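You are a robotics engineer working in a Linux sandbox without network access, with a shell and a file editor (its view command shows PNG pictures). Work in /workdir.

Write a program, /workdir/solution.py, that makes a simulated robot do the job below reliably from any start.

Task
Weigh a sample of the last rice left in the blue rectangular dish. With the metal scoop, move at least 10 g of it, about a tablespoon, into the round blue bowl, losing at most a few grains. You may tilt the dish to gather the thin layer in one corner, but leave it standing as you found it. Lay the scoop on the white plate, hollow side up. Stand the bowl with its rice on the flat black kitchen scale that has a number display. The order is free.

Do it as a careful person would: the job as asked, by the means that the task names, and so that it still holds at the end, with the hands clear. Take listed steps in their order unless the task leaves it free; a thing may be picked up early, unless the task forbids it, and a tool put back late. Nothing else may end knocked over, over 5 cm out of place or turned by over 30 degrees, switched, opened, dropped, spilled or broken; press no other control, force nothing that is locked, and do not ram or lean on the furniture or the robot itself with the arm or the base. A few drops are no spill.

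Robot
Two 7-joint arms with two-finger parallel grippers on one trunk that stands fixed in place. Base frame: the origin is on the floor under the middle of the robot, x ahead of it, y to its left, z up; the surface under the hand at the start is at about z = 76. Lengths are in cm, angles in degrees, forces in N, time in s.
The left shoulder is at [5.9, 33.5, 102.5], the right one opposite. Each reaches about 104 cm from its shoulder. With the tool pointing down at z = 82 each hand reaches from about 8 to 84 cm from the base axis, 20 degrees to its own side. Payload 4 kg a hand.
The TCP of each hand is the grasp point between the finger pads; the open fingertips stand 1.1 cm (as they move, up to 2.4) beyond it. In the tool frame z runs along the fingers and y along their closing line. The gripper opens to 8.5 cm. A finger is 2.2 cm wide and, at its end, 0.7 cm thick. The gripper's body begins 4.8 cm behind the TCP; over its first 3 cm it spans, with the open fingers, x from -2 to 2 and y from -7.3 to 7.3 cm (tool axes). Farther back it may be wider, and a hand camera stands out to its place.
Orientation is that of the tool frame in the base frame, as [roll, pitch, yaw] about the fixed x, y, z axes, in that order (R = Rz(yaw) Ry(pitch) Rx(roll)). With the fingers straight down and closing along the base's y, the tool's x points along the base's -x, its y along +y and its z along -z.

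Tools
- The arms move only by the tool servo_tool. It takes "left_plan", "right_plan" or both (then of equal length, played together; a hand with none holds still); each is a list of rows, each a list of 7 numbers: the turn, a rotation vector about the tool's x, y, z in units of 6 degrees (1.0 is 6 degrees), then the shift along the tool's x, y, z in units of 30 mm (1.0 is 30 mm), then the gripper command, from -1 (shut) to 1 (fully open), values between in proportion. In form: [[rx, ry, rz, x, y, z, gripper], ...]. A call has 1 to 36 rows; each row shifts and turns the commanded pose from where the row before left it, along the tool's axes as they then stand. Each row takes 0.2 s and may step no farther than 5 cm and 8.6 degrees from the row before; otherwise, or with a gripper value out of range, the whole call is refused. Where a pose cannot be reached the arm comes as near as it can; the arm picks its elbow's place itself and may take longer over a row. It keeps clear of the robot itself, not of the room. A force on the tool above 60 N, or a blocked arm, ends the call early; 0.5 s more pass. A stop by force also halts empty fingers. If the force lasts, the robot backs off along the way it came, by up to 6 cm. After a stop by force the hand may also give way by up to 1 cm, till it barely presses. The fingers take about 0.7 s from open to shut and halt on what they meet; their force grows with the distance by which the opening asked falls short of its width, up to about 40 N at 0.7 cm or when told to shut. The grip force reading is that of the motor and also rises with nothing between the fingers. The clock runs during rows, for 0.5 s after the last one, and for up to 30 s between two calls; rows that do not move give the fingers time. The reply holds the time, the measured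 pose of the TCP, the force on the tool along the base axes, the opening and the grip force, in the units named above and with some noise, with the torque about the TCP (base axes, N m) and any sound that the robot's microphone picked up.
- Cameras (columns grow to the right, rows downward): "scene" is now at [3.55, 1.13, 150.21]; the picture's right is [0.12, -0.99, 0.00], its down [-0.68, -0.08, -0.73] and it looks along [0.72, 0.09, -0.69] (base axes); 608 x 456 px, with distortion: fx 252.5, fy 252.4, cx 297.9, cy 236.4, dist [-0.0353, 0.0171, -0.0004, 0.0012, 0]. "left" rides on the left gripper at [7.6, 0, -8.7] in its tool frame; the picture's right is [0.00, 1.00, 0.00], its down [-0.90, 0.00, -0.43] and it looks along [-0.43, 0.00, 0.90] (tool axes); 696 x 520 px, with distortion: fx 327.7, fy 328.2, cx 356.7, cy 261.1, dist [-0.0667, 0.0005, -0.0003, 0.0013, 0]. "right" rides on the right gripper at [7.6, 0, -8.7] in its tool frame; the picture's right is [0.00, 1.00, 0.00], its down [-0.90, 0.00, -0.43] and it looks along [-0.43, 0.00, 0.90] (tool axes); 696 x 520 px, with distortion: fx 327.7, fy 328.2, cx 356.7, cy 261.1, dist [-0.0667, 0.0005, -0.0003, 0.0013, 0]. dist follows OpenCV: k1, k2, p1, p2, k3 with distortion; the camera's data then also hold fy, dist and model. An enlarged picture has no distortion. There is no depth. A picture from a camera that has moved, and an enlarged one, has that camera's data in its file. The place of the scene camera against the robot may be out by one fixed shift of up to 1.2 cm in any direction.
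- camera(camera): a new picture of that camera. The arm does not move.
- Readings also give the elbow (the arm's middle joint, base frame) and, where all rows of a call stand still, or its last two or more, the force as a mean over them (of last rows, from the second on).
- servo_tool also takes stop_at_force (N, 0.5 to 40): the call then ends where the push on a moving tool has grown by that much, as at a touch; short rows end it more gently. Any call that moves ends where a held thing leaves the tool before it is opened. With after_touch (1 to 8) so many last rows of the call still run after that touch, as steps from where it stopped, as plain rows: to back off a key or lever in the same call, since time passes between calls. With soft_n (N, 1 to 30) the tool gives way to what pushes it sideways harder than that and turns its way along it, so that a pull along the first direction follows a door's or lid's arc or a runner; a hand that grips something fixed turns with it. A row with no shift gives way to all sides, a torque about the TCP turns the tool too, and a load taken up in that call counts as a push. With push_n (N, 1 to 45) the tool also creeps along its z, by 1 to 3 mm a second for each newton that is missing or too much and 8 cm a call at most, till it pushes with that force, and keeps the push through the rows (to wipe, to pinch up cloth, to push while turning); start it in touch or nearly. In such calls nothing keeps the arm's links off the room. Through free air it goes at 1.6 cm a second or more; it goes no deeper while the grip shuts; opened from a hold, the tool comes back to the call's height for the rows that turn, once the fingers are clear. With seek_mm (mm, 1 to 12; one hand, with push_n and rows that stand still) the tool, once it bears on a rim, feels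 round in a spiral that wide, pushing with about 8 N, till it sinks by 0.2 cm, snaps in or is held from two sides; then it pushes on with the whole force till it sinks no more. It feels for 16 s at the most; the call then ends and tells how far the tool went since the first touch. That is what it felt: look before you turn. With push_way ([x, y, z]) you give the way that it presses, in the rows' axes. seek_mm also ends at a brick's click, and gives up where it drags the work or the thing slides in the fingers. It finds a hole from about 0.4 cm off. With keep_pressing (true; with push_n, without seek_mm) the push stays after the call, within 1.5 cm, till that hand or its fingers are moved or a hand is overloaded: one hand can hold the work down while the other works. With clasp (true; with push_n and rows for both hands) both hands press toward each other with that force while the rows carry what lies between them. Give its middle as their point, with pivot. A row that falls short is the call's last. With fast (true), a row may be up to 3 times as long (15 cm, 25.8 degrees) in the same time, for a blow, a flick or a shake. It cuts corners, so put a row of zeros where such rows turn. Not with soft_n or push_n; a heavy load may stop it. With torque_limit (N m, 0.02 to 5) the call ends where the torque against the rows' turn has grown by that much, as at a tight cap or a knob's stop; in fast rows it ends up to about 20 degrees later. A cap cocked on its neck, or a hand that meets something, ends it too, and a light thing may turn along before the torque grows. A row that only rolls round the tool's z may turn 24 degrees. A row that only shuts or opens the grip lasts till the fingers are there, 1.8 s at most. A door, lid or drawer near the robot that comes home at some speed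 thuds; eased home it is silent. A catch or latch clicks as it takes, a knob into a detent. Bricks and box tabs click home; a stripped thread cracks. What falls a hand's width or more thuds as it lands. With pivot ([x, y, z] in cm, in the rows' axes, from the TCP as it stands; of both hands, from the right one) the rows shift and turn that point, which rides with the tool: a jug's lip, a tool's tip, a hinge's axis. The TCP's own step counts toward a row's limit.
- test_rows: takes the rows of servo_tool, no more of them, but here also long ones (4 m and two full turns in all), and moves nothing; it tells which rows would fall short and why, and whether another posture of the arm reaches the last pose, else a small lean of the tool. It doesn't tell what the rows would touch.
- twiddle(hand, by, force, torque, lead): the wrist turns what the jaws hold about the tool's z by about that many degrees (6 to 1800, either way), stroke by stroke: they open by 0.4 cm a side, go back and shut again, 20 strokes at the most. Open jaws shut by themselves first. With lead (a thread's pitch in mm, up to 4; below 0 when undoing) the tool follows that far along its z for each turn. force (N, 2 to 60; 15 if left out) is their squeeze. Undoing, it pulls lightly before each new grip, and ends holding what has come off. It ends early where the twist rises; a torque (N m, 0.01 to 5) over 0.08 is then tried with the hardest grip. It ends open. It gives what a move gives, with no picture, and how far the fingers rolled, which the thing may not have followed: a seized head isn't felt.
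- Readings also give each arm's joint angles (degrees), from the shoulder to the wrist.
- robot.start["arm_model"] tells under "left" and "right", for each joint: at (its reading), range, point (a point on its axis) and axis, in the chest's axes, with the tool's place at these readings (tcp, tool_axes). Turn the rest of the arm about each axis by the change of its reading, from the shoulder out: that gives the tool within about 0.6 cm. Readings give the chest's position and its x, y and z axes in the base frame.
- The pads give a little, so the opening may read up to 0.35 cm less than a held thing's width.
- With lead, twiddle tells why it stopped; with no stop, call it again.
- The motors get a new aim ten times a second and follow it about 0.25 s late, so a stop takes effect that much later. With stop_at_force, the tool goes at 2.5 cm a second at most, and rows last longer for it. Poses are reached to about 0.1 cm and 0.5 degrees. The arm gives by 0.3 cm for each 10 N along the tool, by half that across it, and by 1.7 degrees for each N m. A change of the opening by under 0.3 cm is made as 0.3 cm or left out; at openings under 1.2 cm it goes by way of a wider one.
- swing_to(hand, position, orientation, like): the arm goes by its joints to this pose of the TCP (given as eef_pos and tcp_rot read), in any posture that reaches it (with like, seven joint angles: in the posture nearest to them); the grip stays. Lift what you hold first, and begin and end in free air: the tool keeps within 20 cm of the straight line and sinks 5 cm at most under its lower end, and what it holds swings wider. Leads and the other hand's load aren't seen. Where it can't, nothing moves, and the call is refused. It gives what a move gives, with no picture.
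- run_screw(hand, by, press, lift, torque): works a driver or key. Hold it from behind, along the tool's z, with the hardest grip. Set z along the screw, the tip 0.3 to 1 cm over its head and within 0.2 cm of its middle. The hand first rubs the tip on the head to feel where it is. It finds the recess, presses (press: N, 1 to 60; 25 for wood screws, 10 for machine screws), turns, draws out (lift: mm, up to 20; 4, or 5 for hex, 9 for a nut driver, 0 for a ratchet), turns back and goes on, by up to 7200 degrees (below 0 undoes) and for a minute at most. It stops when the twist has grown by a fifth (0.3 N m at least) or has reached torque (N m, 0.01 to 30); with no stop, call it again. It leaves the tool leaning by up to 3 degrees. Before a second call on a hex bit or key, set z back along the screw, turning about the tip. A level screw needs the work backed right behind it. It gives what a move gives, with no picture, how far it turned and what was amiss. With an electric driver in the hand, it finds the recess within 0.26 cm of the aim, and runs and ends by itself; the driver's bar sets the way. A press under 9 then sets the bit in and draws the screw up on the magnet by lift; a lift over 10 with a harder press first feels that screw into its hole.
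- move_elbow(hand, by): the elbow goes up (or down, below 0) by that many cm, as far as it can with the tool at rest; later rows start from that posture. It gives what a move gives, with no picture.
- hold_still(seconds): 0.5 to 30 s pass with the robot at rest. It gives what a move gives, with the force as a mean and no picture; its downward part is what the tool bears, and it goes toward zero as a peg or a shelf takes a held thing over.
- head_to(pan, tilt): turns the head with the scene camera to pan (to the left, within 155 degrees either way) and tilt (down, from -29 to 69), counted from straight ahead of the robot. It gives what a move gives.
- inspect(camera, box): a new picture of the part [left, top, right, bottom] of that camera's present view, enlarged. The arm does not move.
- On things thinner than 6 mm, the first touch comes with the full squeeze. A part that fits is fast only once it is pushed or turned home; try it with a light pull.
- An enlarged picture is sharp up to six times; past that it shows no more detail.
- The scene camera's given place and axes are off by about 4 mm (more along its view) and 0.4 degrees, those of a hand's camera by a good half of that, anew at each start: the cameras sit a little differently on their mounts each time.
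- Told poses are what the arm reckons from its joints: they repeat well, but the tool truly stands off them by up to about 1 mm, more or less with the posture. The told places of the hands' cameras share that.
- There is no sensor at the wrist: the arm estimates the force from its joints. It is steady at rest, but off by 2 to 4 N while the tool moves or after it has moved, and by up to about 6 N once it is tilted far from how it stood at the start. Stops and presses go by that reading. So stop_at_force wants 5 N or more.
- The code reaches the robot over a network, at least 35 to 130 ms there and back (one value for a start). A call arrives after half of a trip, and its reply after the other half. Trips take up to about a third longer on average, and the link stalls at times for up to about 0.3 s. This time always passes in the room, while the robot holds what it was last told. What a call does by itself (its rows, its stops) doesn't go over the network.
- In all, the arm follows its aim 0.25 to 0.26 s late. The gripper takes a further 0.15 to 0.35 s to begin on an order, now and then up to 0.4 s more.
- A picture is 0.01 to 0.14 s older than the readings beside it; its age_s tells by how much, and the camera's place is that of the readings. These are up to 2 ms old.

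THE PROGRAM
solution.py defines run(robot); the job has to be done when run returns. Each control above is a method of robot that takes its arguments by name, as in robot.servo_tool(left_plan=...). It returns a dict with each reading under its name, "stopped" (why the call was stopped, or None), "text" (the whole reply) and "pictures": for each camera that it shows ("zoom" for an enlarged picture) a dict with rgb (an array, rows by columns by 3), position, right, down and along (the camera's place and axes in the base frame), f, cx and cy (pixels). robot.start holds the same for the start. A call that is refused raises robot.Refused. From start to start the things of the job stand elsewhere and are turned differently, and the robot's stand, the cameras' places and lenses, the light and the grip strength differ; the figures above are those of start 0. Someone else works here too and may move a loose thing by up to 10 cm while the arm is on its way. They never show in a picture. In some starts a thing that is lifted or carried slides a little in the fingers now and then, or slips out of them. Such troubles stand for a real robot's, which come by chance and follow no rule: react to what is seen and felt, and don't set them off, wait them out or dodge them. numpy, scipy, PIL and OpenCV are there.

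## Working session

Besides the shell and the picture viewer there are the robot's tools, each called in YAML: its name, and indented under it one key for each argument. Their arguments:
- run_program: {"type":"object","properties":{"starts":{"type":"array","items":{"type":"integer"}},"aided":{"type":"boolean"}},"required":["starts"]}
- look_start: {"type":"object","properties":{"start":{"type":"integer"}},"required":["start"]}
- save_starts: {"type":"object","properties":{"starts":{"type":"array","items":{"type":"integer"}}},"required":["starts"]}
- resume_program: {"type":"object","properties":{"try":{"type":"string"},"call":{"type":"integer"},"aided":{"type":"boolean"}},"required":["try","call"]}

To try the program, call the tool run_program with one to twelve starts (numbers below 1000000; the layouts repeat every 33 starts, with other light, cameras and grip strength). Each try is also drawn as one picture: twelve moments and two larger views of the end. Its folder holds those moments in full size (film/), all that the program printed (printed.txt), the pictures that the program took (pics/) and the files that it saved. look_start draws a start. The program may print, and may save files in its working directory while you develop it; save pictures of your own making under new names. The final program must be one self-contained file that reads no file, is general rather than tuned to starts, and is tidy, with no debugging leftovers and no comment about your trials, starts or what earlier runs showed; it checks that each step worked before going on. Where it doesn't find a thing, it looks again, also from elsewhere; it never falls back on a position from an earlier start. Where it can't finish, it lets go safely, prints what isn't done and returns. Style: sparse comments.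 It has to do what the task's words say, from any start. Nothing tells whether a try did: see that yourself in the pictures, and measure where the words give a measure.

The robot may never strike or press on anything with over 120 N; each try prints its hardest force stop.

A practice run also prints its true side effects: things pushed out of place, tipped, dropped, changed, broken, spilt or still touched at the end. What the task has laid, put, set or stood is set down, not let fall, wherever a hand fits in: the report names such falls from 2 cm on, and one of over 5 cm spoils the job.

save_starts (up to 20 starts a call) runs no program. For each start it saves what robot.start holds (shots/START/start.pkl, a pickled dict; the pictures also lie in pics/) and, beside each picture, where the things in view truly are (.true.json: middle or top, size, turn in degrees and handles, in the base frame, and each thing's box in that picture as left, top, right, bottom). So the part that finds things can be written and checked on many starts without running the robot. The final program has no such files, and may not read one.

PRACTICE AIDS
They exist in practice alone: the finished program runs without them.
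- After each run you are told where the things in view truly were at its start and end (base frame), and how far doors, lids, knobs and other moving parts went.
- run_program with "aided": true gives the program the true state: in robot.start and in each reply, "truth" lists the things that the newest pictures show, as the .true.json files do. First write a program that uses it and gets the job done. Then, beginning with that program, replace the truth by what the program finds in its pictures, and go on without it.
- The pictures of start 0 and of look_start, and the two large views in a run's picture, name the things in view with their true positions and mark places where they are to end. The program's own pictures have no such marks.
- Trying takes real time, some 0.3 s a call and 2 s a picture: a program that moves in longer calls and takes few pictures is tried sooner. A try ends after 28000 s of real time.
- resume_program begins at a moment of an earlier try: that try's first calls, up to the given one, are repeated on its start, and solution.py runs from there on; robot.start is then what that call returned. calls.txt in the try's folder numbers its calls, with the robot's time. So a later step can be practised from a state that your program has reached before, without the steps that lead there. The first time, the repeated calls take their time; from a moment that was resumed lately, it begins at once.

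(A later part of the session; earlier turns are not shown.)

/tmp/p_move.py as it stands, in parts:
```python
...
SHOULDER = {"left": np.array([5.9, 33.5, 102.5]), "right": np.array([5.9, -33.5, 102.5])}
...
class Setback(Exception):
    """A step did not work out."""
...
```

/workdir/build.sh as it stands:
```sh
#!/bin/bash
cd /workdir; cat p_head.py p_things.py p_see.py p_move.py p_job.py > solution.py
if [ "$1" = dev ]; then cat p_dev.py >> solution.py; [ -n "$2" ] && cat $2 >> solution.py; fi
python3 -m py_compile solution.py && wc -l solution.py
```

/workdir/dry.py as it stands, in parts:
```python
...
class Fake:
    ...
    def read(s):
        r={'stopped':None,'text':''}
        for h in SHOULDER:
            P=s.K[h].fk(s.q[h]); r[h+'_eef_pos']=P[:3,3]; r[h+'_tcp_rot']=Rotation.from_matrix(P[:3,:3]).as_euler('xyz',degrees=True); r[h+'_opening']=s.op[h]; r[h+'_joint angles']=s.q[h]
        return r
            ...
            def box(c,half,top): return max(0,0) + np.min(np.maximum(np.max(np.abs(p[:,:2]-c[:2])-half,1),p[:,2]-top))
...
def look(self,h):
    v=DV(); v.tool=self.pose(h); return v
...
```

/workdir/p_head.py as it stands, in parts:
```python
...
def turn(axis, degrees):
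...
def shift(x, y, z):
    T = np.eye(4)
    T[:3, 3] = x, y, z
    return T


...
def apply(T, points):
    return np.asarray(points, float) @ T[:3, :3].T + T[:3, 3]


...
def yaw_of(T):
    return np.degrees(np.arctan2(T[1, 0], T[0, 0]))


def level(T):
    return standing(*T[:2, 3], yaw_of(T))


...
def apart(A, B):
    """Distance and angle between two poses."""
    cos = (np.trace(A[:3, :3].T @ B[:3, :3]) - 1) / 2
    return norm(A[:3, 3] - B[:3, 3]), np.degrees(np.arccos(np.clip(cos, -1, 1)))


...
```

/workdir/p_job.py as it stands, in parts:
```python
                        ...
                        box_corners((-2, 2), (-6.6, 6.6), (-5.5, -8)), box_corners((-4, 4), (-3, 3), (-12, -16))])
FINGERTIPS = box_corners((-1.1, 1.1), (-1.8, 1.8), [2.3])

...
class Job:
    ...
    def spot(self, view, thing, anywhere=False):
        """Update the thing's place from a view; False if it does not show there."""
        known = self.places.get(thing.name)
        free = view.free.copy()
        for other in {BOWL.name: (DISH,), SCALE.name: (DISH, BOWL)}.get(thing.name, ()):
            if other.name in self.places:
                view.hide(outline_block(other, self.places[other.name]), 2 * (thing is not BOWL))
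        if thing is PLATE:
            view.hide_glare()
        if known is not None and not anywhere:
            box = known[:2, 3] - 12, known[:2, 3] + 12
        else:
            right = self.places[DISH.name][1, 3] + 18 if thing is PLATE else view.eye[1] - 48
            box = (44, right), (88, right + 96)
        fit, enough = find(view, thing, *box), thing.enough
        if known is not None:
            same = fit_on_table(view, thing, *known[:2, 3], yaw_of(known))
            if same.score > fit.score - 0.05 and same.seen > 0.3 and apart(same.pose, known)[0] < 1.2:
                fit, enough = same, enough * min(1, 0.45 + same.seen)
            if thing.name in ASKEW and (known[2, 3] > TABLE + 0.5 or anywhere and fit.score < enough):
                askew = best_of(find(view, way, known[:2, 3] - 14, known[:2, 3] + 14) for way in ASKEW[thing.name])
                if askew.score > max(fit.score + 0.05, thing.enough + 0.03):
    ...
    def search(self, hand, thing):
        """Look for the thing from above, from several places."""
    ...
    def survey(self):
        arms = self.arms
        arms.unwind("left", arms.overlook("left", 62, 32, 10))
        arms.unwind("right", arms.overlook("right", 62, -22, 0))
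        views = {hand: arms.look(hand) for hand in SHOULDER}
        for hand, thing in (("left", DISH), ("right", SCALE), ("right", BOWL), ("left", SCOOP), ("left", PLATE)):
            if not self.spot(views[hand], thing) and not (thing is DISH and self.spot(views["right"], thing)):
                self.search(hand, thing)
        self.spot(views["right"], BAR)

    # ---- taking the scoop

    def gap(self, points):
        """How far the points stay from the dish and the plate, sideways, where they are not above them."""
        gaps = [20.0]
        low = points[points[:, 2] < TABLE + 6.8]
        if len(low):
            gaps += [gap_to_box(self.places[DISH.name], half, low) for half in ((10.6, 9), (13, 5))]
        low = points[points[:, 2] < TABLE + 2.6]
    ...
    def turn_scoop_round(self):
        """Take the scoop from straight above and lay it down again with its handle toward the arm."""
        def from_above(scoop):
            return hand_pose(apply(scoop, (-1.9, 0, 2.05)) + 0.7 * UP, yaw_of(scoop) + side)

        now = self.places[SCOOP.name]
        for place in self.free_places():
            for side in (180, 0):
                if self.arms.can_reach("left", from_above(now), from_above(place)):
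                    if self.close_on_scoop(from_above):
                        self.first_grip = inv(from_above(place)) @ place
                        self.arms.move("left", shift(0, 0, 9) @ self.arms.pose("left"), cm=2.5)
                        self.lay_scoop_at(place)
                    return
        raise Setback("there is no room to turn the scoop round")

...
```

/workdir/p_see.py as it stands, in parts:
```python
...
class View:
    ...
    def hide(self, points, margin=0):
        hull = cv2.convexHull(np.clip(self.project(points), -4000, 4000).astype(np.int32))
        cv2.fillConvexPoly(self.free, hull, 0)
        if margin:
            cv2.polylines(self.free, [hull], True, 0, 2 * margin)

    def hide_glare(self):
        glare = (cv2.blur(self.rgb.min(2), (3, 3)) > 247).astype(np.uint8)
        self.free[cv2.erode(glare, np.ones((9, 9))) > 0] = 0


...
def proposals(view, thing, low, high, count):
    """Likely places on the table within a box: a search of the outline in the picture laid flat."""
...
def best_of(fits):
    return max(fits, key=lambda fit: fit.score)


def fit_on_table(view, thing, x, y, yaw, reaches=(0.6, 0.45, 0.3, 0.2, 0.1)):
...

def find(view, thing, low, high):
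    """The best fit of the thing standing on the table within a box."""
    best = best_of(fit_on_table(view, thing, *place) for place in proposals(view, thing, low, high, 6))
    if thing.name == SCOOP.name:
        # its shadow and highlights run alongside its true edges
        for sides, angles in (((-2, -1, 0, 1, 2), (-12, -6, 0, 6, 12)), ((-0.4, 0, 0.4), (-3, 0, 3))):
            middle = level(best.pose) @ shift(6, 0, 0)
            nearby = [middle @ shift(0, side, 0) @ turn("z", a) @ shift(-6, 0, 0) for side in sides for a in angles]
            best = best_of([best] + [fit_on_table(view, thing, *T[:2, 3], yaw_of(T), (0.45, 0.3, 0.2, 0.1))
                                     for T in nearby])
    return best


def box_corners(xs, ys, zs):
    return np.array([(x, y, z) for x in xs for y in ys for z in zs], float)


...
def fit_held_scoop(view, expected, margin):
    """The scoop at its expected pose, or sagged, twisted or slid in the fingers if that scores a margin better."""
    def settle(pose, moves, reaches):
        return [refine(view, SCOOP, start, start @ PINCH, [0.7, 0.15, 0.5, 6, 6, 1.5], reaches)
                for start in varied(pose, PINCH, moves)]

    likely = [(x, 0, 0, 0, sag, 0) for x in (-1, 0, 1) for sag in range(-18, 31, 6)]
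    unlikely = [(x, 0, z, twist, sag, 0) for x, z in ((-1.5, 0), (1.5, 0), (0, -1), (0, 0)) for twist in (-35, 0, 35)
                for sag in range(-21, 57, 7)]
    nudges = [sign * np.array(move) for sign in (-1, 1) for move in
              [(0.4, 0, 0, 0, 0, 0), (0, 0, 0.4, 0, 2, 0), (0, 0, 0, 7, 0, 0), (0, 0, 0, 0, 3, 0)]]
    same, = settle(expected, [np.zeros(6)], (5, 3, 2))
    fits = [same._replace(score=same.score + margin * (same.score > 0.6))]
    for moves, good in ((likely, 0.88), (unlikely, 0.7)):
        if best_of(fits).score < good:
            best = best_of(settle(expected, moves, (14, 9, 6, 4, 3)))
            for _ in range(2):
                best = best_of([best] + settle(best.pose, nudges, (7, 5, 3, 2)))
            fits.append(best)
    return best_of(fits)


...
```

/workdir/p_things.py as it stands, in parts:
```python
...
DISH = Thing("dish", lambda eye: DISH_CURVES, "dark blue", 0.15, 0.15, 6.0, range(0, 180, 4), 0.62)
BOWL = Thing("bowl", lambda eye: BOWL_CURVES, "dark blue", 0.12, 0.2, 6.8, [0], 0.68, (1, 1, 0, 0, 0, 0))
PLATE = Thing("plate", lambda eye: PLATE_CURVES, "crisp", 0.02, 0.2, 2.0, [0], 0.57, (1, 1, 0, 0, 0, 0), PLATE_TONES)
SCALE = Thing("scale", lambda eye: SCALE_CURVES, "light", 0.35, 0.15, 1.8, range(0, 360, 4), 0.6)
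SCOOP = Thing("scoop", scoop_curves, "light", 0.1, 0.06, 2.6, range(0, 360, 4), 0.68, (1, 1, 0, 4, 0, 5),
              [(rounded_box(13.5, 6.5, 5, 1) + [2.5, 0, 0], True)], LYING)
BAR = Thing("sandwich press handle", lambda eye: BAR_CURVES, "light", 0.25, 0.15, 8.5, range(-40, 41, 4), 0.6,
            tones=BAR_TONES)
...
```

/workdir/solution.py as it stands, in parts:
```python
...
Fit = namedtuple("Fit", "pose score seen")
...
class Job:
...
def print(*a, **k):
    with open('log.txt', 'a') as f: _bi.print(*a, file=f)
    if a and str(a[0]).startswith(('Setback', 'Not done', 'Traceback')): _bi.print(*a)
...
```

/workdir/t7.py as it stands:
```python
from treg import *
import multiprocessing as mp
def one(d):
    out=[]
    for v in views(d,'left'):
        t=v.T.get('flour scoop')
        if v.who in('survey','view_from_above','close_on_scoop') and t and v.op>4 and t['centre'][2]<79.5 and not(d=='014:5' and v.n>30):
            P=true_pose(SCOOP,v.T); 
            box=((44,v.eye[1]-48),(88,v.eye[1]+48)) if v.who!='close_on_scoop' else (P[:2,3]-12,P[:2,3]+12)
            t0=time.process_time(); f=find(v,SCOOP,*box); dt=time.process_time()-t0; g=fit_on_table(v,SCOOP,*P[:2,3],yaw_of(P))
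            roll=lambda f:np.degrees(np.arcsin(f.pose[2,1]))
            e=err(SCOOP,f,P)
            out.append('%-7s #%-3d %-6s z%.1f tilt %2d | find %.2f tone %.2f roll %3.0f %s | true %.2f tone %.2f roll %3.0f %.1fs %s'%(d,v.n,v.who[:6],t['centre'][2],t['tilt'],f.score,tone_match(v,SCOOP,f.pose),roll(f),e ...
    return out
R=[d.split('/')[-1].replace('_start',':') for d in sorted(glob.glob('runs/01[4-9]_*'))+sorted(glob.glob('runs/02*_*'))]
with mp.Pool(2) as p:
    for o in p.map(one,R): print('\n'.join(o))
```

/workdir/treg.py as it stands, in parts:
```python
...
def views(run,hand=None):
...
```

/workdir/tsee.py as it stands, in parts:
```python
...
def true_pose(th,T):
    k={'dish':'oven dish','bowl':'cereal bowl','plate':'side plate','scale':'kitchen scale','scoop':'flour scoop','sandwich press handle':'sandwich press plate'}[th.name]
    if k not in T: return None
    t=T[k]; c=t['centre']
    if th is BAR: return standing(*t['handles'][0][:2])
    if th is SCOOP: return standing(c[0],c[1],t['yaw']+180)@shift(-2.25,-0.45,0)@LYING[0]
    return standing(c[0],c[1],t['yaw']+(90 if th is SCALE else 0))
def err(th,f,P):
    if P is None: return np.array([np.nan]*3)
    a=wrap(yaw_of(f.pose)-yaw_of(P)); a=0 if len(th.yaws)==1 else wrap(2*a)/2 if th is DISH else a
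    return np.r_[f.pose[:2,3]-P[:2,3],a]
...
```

```bash
cd /workdir && python3 - <<'E'
s=open('p_see.py').read()
old=s[s.index("def find("):s.index("def box_corners")]
new='''def fit_nearby(view, thing, best):
    """The scoop's shadow and highlights run alongside its true edges, so poses beside a fit are tried too."""
    for sides, angles in (((-2, -1, 0, 1, 2), (-12, -6, 0, 6, 12)), ((-0.4, 0, 0.4), (-3, 0, 3))):
        middle = level(best.pose) @ shift(6, 0, 0)
        nearby = [middle @ shift(0, side, 0) @ turn("z", a) @ shift(-6, 0, 0) for side in sides for a in angles]
        best = best_of([best] + [fit_on_table(view, thing, *T[:2, 3], yaw_of(T), (0.45, 0.3, 0.2, 0.1)) for T in nearby])
    return best


def find(view, thing, low, high):
    """The best fit of the thing standing on the table within a box."""
    fits = [fit_on_table(view, thing, *place) for place in proposals(view, thing, low, high, 8)]
    best = best_of(fits)
    if thing.name != SCOOP.name:
        return best
    rival = best_of([fit for fit in fits if apart(fit.pose, best.pose)[0] > 4] or fits)
    return best_of(fit_nearby(view, thing, fit) for fit in (best, rival))


'''
s=s.replace(old,new)
s=s.replace('''    fits = [same._replace(score=same.score + margin * (same.score > 0.6))]
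    for moves, good in ((likely, 0.88), (unlikely, 0.7)):''','''    fits = [same._replace(score=same.score + margin * (same.score > 0.6))]
    for moves, good in ((likely, 0.95), (unlikely, 0.7)):''')
open('p_see.py','w').write(s)

s=open('p_job.py').read()
s=s.replace('''FINGERTIPS =''','''PRESS_SHAPE = np.vstack([box_corners([-1], (-12, 12), [8.5]), box_corners((5, 32), (-15, 15), (0, 11))])
FINGERTIPS =''')
s=s.replace('''        if thing is PLATE:
            view.hide_glare()
''','''        if thing is SCOOP and BAR.name in self.places:
            view.hide(apply(self.places[BAR.name], PRESS_SHAPE))
        if thing is PLATE:
            view.hide_glare()
''')
s=s.replace('''            right = self.places[DISH.name][1, 3] + 18 if thing is PLATE else view.eye[1] - 48
''','''            beside_dish = thing is PLATE or thing is SCOOP and known is None
            right = self.places[DISH.name][1, 3] + 10 if beside_dish else view.eye[1] - 48
''')
old=s[s.index("        views = {hand: arms.look(hand) for hand in SHOULDER}"):s.index("    # ---- taking the scoop")]
new='''        views = {hand: arms.look(hand) for hand in SHOULDER}
        self.spot(views["right"], BAR)
        for hand, thing in (("left", DISH), ("right", SCALE), ("right", BOWL), ("left", SCOOP), ("left", PLATE)):
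            if not self.spot(views[hand], thing) and not (thing is DISH and self.spot(views["right"], thing)):
                self.search(hand, thing)

'''
s=s.replace(old,new)
s=s.replace('''        raise Setback("there is no room to turn the scoop round")''','''        for thing in (SCOOP, PLATE, DISH):
            self.search("left", thing)
        raise Setback("there was no room to turn the scoop round")''')
open('p_job.py','w').write(s)
E
grep -n "def box_corners" p_*.py; ./build.sh; time python3 t7.py | grep -E "\*\*\*|019:97"; cat dryall.sh; sed -n 1,80p dry.py
```

```text
p_see.py:194:def box_corners(xs, ys, zs):
1176 solution.py
019:81  #65  view_f z78.9 tilt  2 | find 0.85 tone 1.00 roll -10 [ 0.4 -0.5  6.5] | true 0.81 tone 1.00 roll -10 0.8s ***
019:83  #3   survey z78.1 tilt  0 | find 0.80 tone 1.00 roll  -9 [ 13.2 -32.3 -77.9] | true 0.79 tone 1.00 roll   9 0.8s ***
019:97  #3   survey z78.1 tilt  0 | find 0.88 tone 1.00 roll -11 [-0.4 -0.  -0.3] | true 0.89 tone 1.00 roll -11 0.8s 
cd /workdir; (python3 dry.py "range(0,17)" > d1.txt 2>&1 & python3 dry.py "range(17,33)" > d2.txt 2>&1; wait); cat d1.txt d2.txt | grep -v "no truth" | uniq | sed 's/move_rice\///g' | cut -c1-${1:-330}
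import sys,pickle,numpy as np
import solution as S
from solution import *
from data import shots
from kin import Kin
np.set_printoptions(precision=1,suppress=True,linewidth=200)
def tp(th,T):
    k={'dish':'oven dish','bowl':'cereal bowl','plate':'side plate','scale':'kitchen scale','scoop':'flour scoop','sandwich press handle':'sandwich press plate'}[th.name]
    if k not in T:
        d=np.array(T['oven dish']['centre']); print('   (no truth for',k,')')
        return standing(*(d[:2]+{'scale':(6,-48),'plate':(2,47),'sandwich press handle':(7,-14)}[th.name]))
    t=T[k]; c=t['centre']
    if th is BAR: return standing(*t['handles'][0][:2])
    if th is SCOOP: return standing(c[0],c[1],t['yaw']+180)@shift(-2.25,-0.45,0)@LYING[0]
    return standing(c[0],c[1],0 if th in (BOWL,PLATE) else t['yaw']+(90 if th is SCALE else 0))
HAND=np.vstack([HAND_SHAPE,box_corners((6,9.5),(-2.5,2.5),(-8,-11)),box_corners((-4.5,4.5),(-4.5,4.5),(-22,-31,-35))])
class Fake:
    class Refused(Exception): pass
    def __init__(s,st,T):
        s.start=st; s.T=T; s.K={h:Kin(st,h) for h in SHOULDER}; s.q={h:np.array(st[h+'_joint angles'],float) for h in SHOULDER}
        s.cmd={h:s.K[h].fk(s.q[h]) for h in SHOULDER}; s.op={h:8.5 for h in SHOULDER}; s.t=0; s.notes={}; s.pl={th.name:tp(th,T) for th in (DISH,BOWL,PLATE,SCALE,SCOOP,BAR)}
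        s.start=dict(st,**s.read()); s.held={}
    def read(s):
        r={'stopped':None,'text':''}
        for h in SHOULDER:
            P=s.K[h].fk(s.q[h]); r[h+'_eef_pos']=P[:3,3]; r[h+'_tcp_rot']=Rotation.from_matrix(P[:3,:3]).as_euler('xyz',degrees=True); r[h+'_opening']=s.op[h]; r[h+'_joint angles']=s.q[h]
        return r
    def who(s):
        f=sys._getframe(2); n=[]
        while f: 
            if isinstance(f.f_locals.get('self'),Job) and f.f_code.co_name not in('carry','attempt','carry_bowl','<genexpr>'): n.append(f.f_code.co_name)
            f=f.f_back
        return '/'.join(n[:2][::-1])
    def note(s,k,v,lo):
        if v<lo: k=(s.who(),k); s.notes[k]=min(s.notes.get(k,99),round(v,1))
    def check(s,h,P):
        sets={'hand':apply(P,HAND)}
        o='left' if h=='right' else 'right'; s.note('hands',norm(sets['hand'][:,None]-apply(s.K[o].fk(s.q[o]),HAND)[None],axis=2).min(),14)
        if h in s.held and h=='left': sets['scoop']=apply(P@s.held[h],np.vstack([SCOOP_RIM,box_corners(np.linspace(0,13,8),[0],[0])]))
        for nm,p in sets.items():
            def box(c,half,top): return max(0,0) + np.min(np.maximum(np.max(np.abs(p[:,:2]-c[:2])-half,1),p[:,2]-top))
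            s.note(nm+'-table',p[:,2].min()-76,-0.3 )
            if 'slow cooker' in s.T: s.note(nm+'-cooker',box(np.array(s.T['slow cooker']['centre']),(14,17),99),1.5)
            b=s.pl[BAR.name][:3,3]; s.note(nm+'-bar',box(b+[2,0,0],(3.4,11.5),85.9),1.2); s.note(nm+'-press',box(b+[18,0,0],(14,15),88),1.2)
            if nm=='hand':
                e=apply(s.pl['dish'],np.vstack([c for c,_ in DISH_CURVES])); d=p[:,None]-e[None]; d[...,2]=np.maximum(d[...,2],0); s.note('hand-dish',norm(d,axis=2).min(),0.6)
                if h=='left': s.note(nm+'-bowl',np.min(np.maximum(norm(p[:,:2]-s.pl['bowl'][:2,3],axis=1)-7.5,p[:,2]-82.8)),1)
    def go(s,h,plan,real):
        q=s.q[h]; P=s.K[h].fk(q); worst=0
        for r in plan:
            if real: assert norm(r[:3])*6<8.6 and norm(r[3:6])*3<=5
            P0=P; P=P@motion([*np.array(r[3:6])*3,*np.array(r[:3])*6]); n=2 if real else 10
            for k in range(1,n+1):
                q,e=s.K[h].ln(P0@motion(np.array([*np.array(r[3:6])*3,*np.array(r[:3])*6])*k/n),q,8); worst=max(worst,e)
            if real:
                s.check(h,P); s.note('bend',abs(q[5]) if abs(q[4])>50 else 99,15); s.note('j5 left',175-abs(q[4]),75); s.note('j4 left',145-q[3],1); s.note('j7 left',175-abs(q[6]),3)
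        return q,worst
    def test_rows(s,**k):
        (n,p),=k.items(); assert len(p)<=36
        return {'text':'every row is in reach' if s.go(n[:-5],p,False)[1]<0.5 else 'no'}
    def swing_to(s,hand,position,orientation,like):
        s.q[hand]=np.array(like); s.t+=3
        return s.read()
    def servo_tool(s,**k):
        for h in SHOULDER:
            p=k.get(h+'_plan')
            if p:
                assert len(p)<=36
                s.q[h],e=s.go(h,p,True); s.note('reach',-e,-0.4); g=p[-1][6]; nm={'left':'scoop','right':'bowl'}[h]; P=s.K[h].fk(s.q[h])
                if g==-1 and h not in s.held: s.held[h]=inv(P)@s.pl[nm]
                if h in s.held: s.pl[nm]=P@s.held[h]
                if g!=-1: s.held.pop(h,None)
                s.op[h]=(2.05 if h=='left' else 1.15) if g==-1 else 4.25*(g+1)
                if V: print(s.who(),h,len(p),P[:3,3],s.q[h].round(),round(e,1))
        s.t+=0.2*max(len(p) for n,p in k.items() if n.endswith('plan'))+0.6
        return s.read()
class DV:
    def hide(s,*a): pass
def look(self,h):
    v=DV(); v.tool=self.pose(h); return v
real	0m32.916s
user	1m4.307s
sys	0m0.617s
```

```bash
cd /workdir && cat > t8.py <<'E'
from treg import *
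import solution as S, multiprocessing as mp
def one(d):
    V={}
    for v in views(d):
        if v.who=='survey': v.__class__=S.View; V[v.hand]=v
        if len(V)==2: break
    j=S.Job.__new__(S.Job); j.places={}; j.hints=[]; out='%-8s'%d
    T=dict(V['left'].T,**V['right'].T)
    for h,th,th0 in (('right',S.BAR,BAR),('left',S.DISH,DISH),('right',S.SCALE,SCALE),('right',S.BOWL,BOWL),('left',S.SCOOP,SCOOP),('left',S.PLATE,PLATE)):
        ok=j.spot(V[h],th); P=true_pose(th0,T)
        if not ok: out+=' | %s MISSED'%th.name[:5]; continue
        e=err(th0,Fit(j.places[th.name],0,0),P); out+=' | %s %4.1f %3.0f%s'%(th.name[:5],norm(e[:2]),e[2],'***' if norm(e[:2])>1.6 or abs(e[2])>7 else '')
    return out
R=[d.split('/')[-1].replace('_start',':') for d in sorted(glob.glob('runs/01[6-9]_*'))+sorted(glob.glob('runs/02*_*'))]
if len(sys.argv)>1: R=[r for r in R if r.startswith(tuple(sys.argv[1:]))]
with mp.Pool(2) as p: print('\n'.join(p.map(one,R)))
E
python3 t8.py; bash dryall.sh 200 | tail -40
```

```text
016:1    | sandw  0.3  -0 | dish  0.4   0 | scale  0.3   0 | bowl  0.1   0 | scoop  1.6  -5 | plate  0.3   0
017:4    | sandw  0.1  -1 | dish  0.1   1 | scale  nan nan | bowl  0.5   0 | scoop  0.7   2 | plate  0.1   0
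018:2    | sandw  0.4  -0 | dish  0.2  -0 | scale  0.3   0 | bowl  0.4   0 | scoop  0.5   0 | plate  0.6   0
018:32   | sandw  0.5  -0 | dish  0.1  -0 | scale  0.3   0 | bowl  0.4   0 | scoop  0.8  -5 | plate  0.3   0
018:9    | sandw  0.4  -0 | dish  0.4   1 | scale  0.2   0 | bowl  0.2   0 | scoop  0.4   0 | plate  0.1   0
019:69   | sandw  0.2  -0 | dish  0.2   0 | scale  0.6  -0 | bowl  0.4   0 | scoop  1.0   6 | plate  0.5   0
019:71   | sandw  0.5  -0 | dish  0.5  -0 | scale  0.1   0 | bowl  0.1   0 | scoop  1.2  -3 | plate  0.3   0
019:72   | sandw  0.5  -0 | dish  0.3  -0 | scale  0.5   0 | bowl  0.4   0 | scoop  0.8   5 | plate  0.2   0
019:81   | sandw  0.6  -1 | dish  0.1   1 | scale  0.4  -0 | bowl  0.3   0 | scoop  0.3  -1 | plate  0.3   0
019:83   | sandw  0.4  -0 | dish  0.3   1 | scale  0.3   1 | bowl  0.2   0 | scoop  1.0   3 | plate  0.4   0
019:84   | sandw  0.7  -1 | dish  0.3   1 | scale  0.4   0 | bowl  0.4   0 | scoop  1.2   0 | plate  0.4   0
019:88   | sandw  0.0  -0 | dish  0.6   0 | scale  0.5  -1 | bowl  0.2   0 | scoop  0.1  -1 | plate  0.2   0
019:89   | sandw  0.3  -0 | dish  0.2   1 | scale  0.1  -0 | bowl  0.1   0 | scoop  1.0   5 | plate  0.6   0
019:90   | sandw  0.2  -1 | dish  0.4   0 | scale  0.1   0 | bowl  0.3   0 | scoop  0.4  -0 | plate  0.6   0
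019:93   | sandw  0.2  -1 | dish  0.2  -0 | scale  0.2  -1 | bowl  0.2   0 | scoop  1.0   0 | plate  0.3   0
019:96   | sandw  0.3  -1 | dish  0.4  -0 | scale  0.3  -0 | bowl  0.1   0 | scoop  1.1   3 | plate  0.6   0
019:97   | sandw  0.5  -0 | dish  0.2   1 | scale  0.3   0 | bowl  0.3   0 | scoop  0.3  -0 | plate  0.2   0
== 13 scoop [57.8 26.6] 0 dish [59.  7.] bowl [ 58.6 -19.6] plate [60.4 55.6] bar [66.1 -7. ]
   t=96 
== 14 scoop [57.8 26.6] 0 dish [59.  7.] bowl [ 57.9 -21.9] plate [57.2 52.7] bar [66.1 -7. ]
   t=95 
== 15 scoop [62.  41.6] 5 dish [59. 12.] bowl [ 60.5 -15.3] plate [59.5 66.4] bar [66.1 -2. ]
   t=97 
== 16 scoop [57.8 21.6] 0 dish [59.  2.] bowl [ 58. -24.] plate [58. 41.] bar [ 66.1 -12. ]
   t=95 
== 17 scoop [64.2 23.9] -5 dish [61.  -1.2] bowl [ 65.5 -26.5] plate [66.2 45.2] bar [ 68.  -15.2]
   t=99 pour/tip_out scoop-bar 1.1; pour/tip_out bend 12.5
== 18 scoop [64.3 33.4] 167 dish [59. 12.] bowl [ 55.7 -14.2] plate [58.1 54.9] bar [66.1 -2. ]
   t=120 take_scoop/close_on_scoop j5 left 42.2; take_scoop/close_on_scoop j7 left 0.5; take_scoop j5 left 44.7; dig/hover j5 left 73.0
== 19 scoop [57.8 26.6] 0 dish [59.  7.] bowl [ 56.3 -20.6] plate [61.7 46.5] bar [66.1 -7. ]
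   t=95 
== 20 scoop [59.1 28.4] 4 dish [59.  7.] bowl [ 57.7 -22.4] plate [63.  45.6] bar [66.1 -7. ]
   t=95 
== 21 scoop [57.8 26.6] 0 dish [59.  7.] bowl [ 54.3 -20.6] plate [57.7 57.9] bar [66.1 -7. ]
   t=95 
== 22 scoop [57.8 31.6] 0 dish [59. 12.] bowl [ 60.7 -12.9] plate [63.8 57.9] bar [66.1 -2. ]
   t=95 
== 23 scoop [57.8 21.6] 0 dish [59.  2.] bowl [ 53.9 -23.3] plate [65.1 53.3] bar [ 66.1 -12. ]
   t=102 lay_scoop/hover bend 8.4; search/view_from_above bend 1.8
== 24 scoop [58.7 39.6] -159 dish [59. 12.] bowl [ 56.2 -12.9] plate [57.3 61.8] bar [66.1 -2. ]
   t=110 lay_scoop/put_scoop_down j5 left 73.7
== 25 scoop [57.8 31.6] 0 dish [59. 12.] bowl [ 58.  -17.4] plate [58.5 51.8] bar [66.1 -2. ]
   t=94 
== 26 scoop [57.8 31.6] 0 dish [59. 12.] bowl [ 58. -14.] plate [62.9 52.4] bar [66.1 -2. ]
   t=94 
== 27 scoop [62.8 21.6] 0 dish [64.  2.] bowl [ 65.1 -27.4] plate [65.8 44.8] bar [ 71. -12.]
   t=96 pour/tip_out j5 left 66.6
== 28 scoop [57.8 21.6] 0 dish [59.  2.] bowl [ 53.6 -21.9] plate [61.1 51.3] bar [ 66.1 -12. ]
   t=95 
== 29 scoop [57.8 26.6] 0 dish [59.  7.] bowl [ 57.8 -22.9] plate [59.3 57.2] bar [66.1 -7. ]
   t=95 
== 30 scoop [63.5 26.3] -8 dish [64.  2.] bowl [ 62.9 -22.9] plate [70.3 46.1] bar [ 71.1 -12. ]
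   t=95 
== 31 scoop [62.2 38.2] -124 dish [59.  7.] bowl [ 53.6 -16.3] plate [57.8 59.8] bar [66. -7.]
   t=108 lay_scoop/put_scoop_down j5 left 70.9
== 32 scoop [61.2 23. ] -169 dish [59.  2.] bowl [ 62.  -19.7] plate [59.1 52.7] bar [ 66.1 -12. ]
   t=111 take_scoop/close_on_scoop j5 left 65.2; take_scoop/close_on_scoop j7 left 0.8; take_scoop j5 left 68.2
```

```bash
cd /workdir && ./build.sh dev
```

```text
1244 solution.py
```

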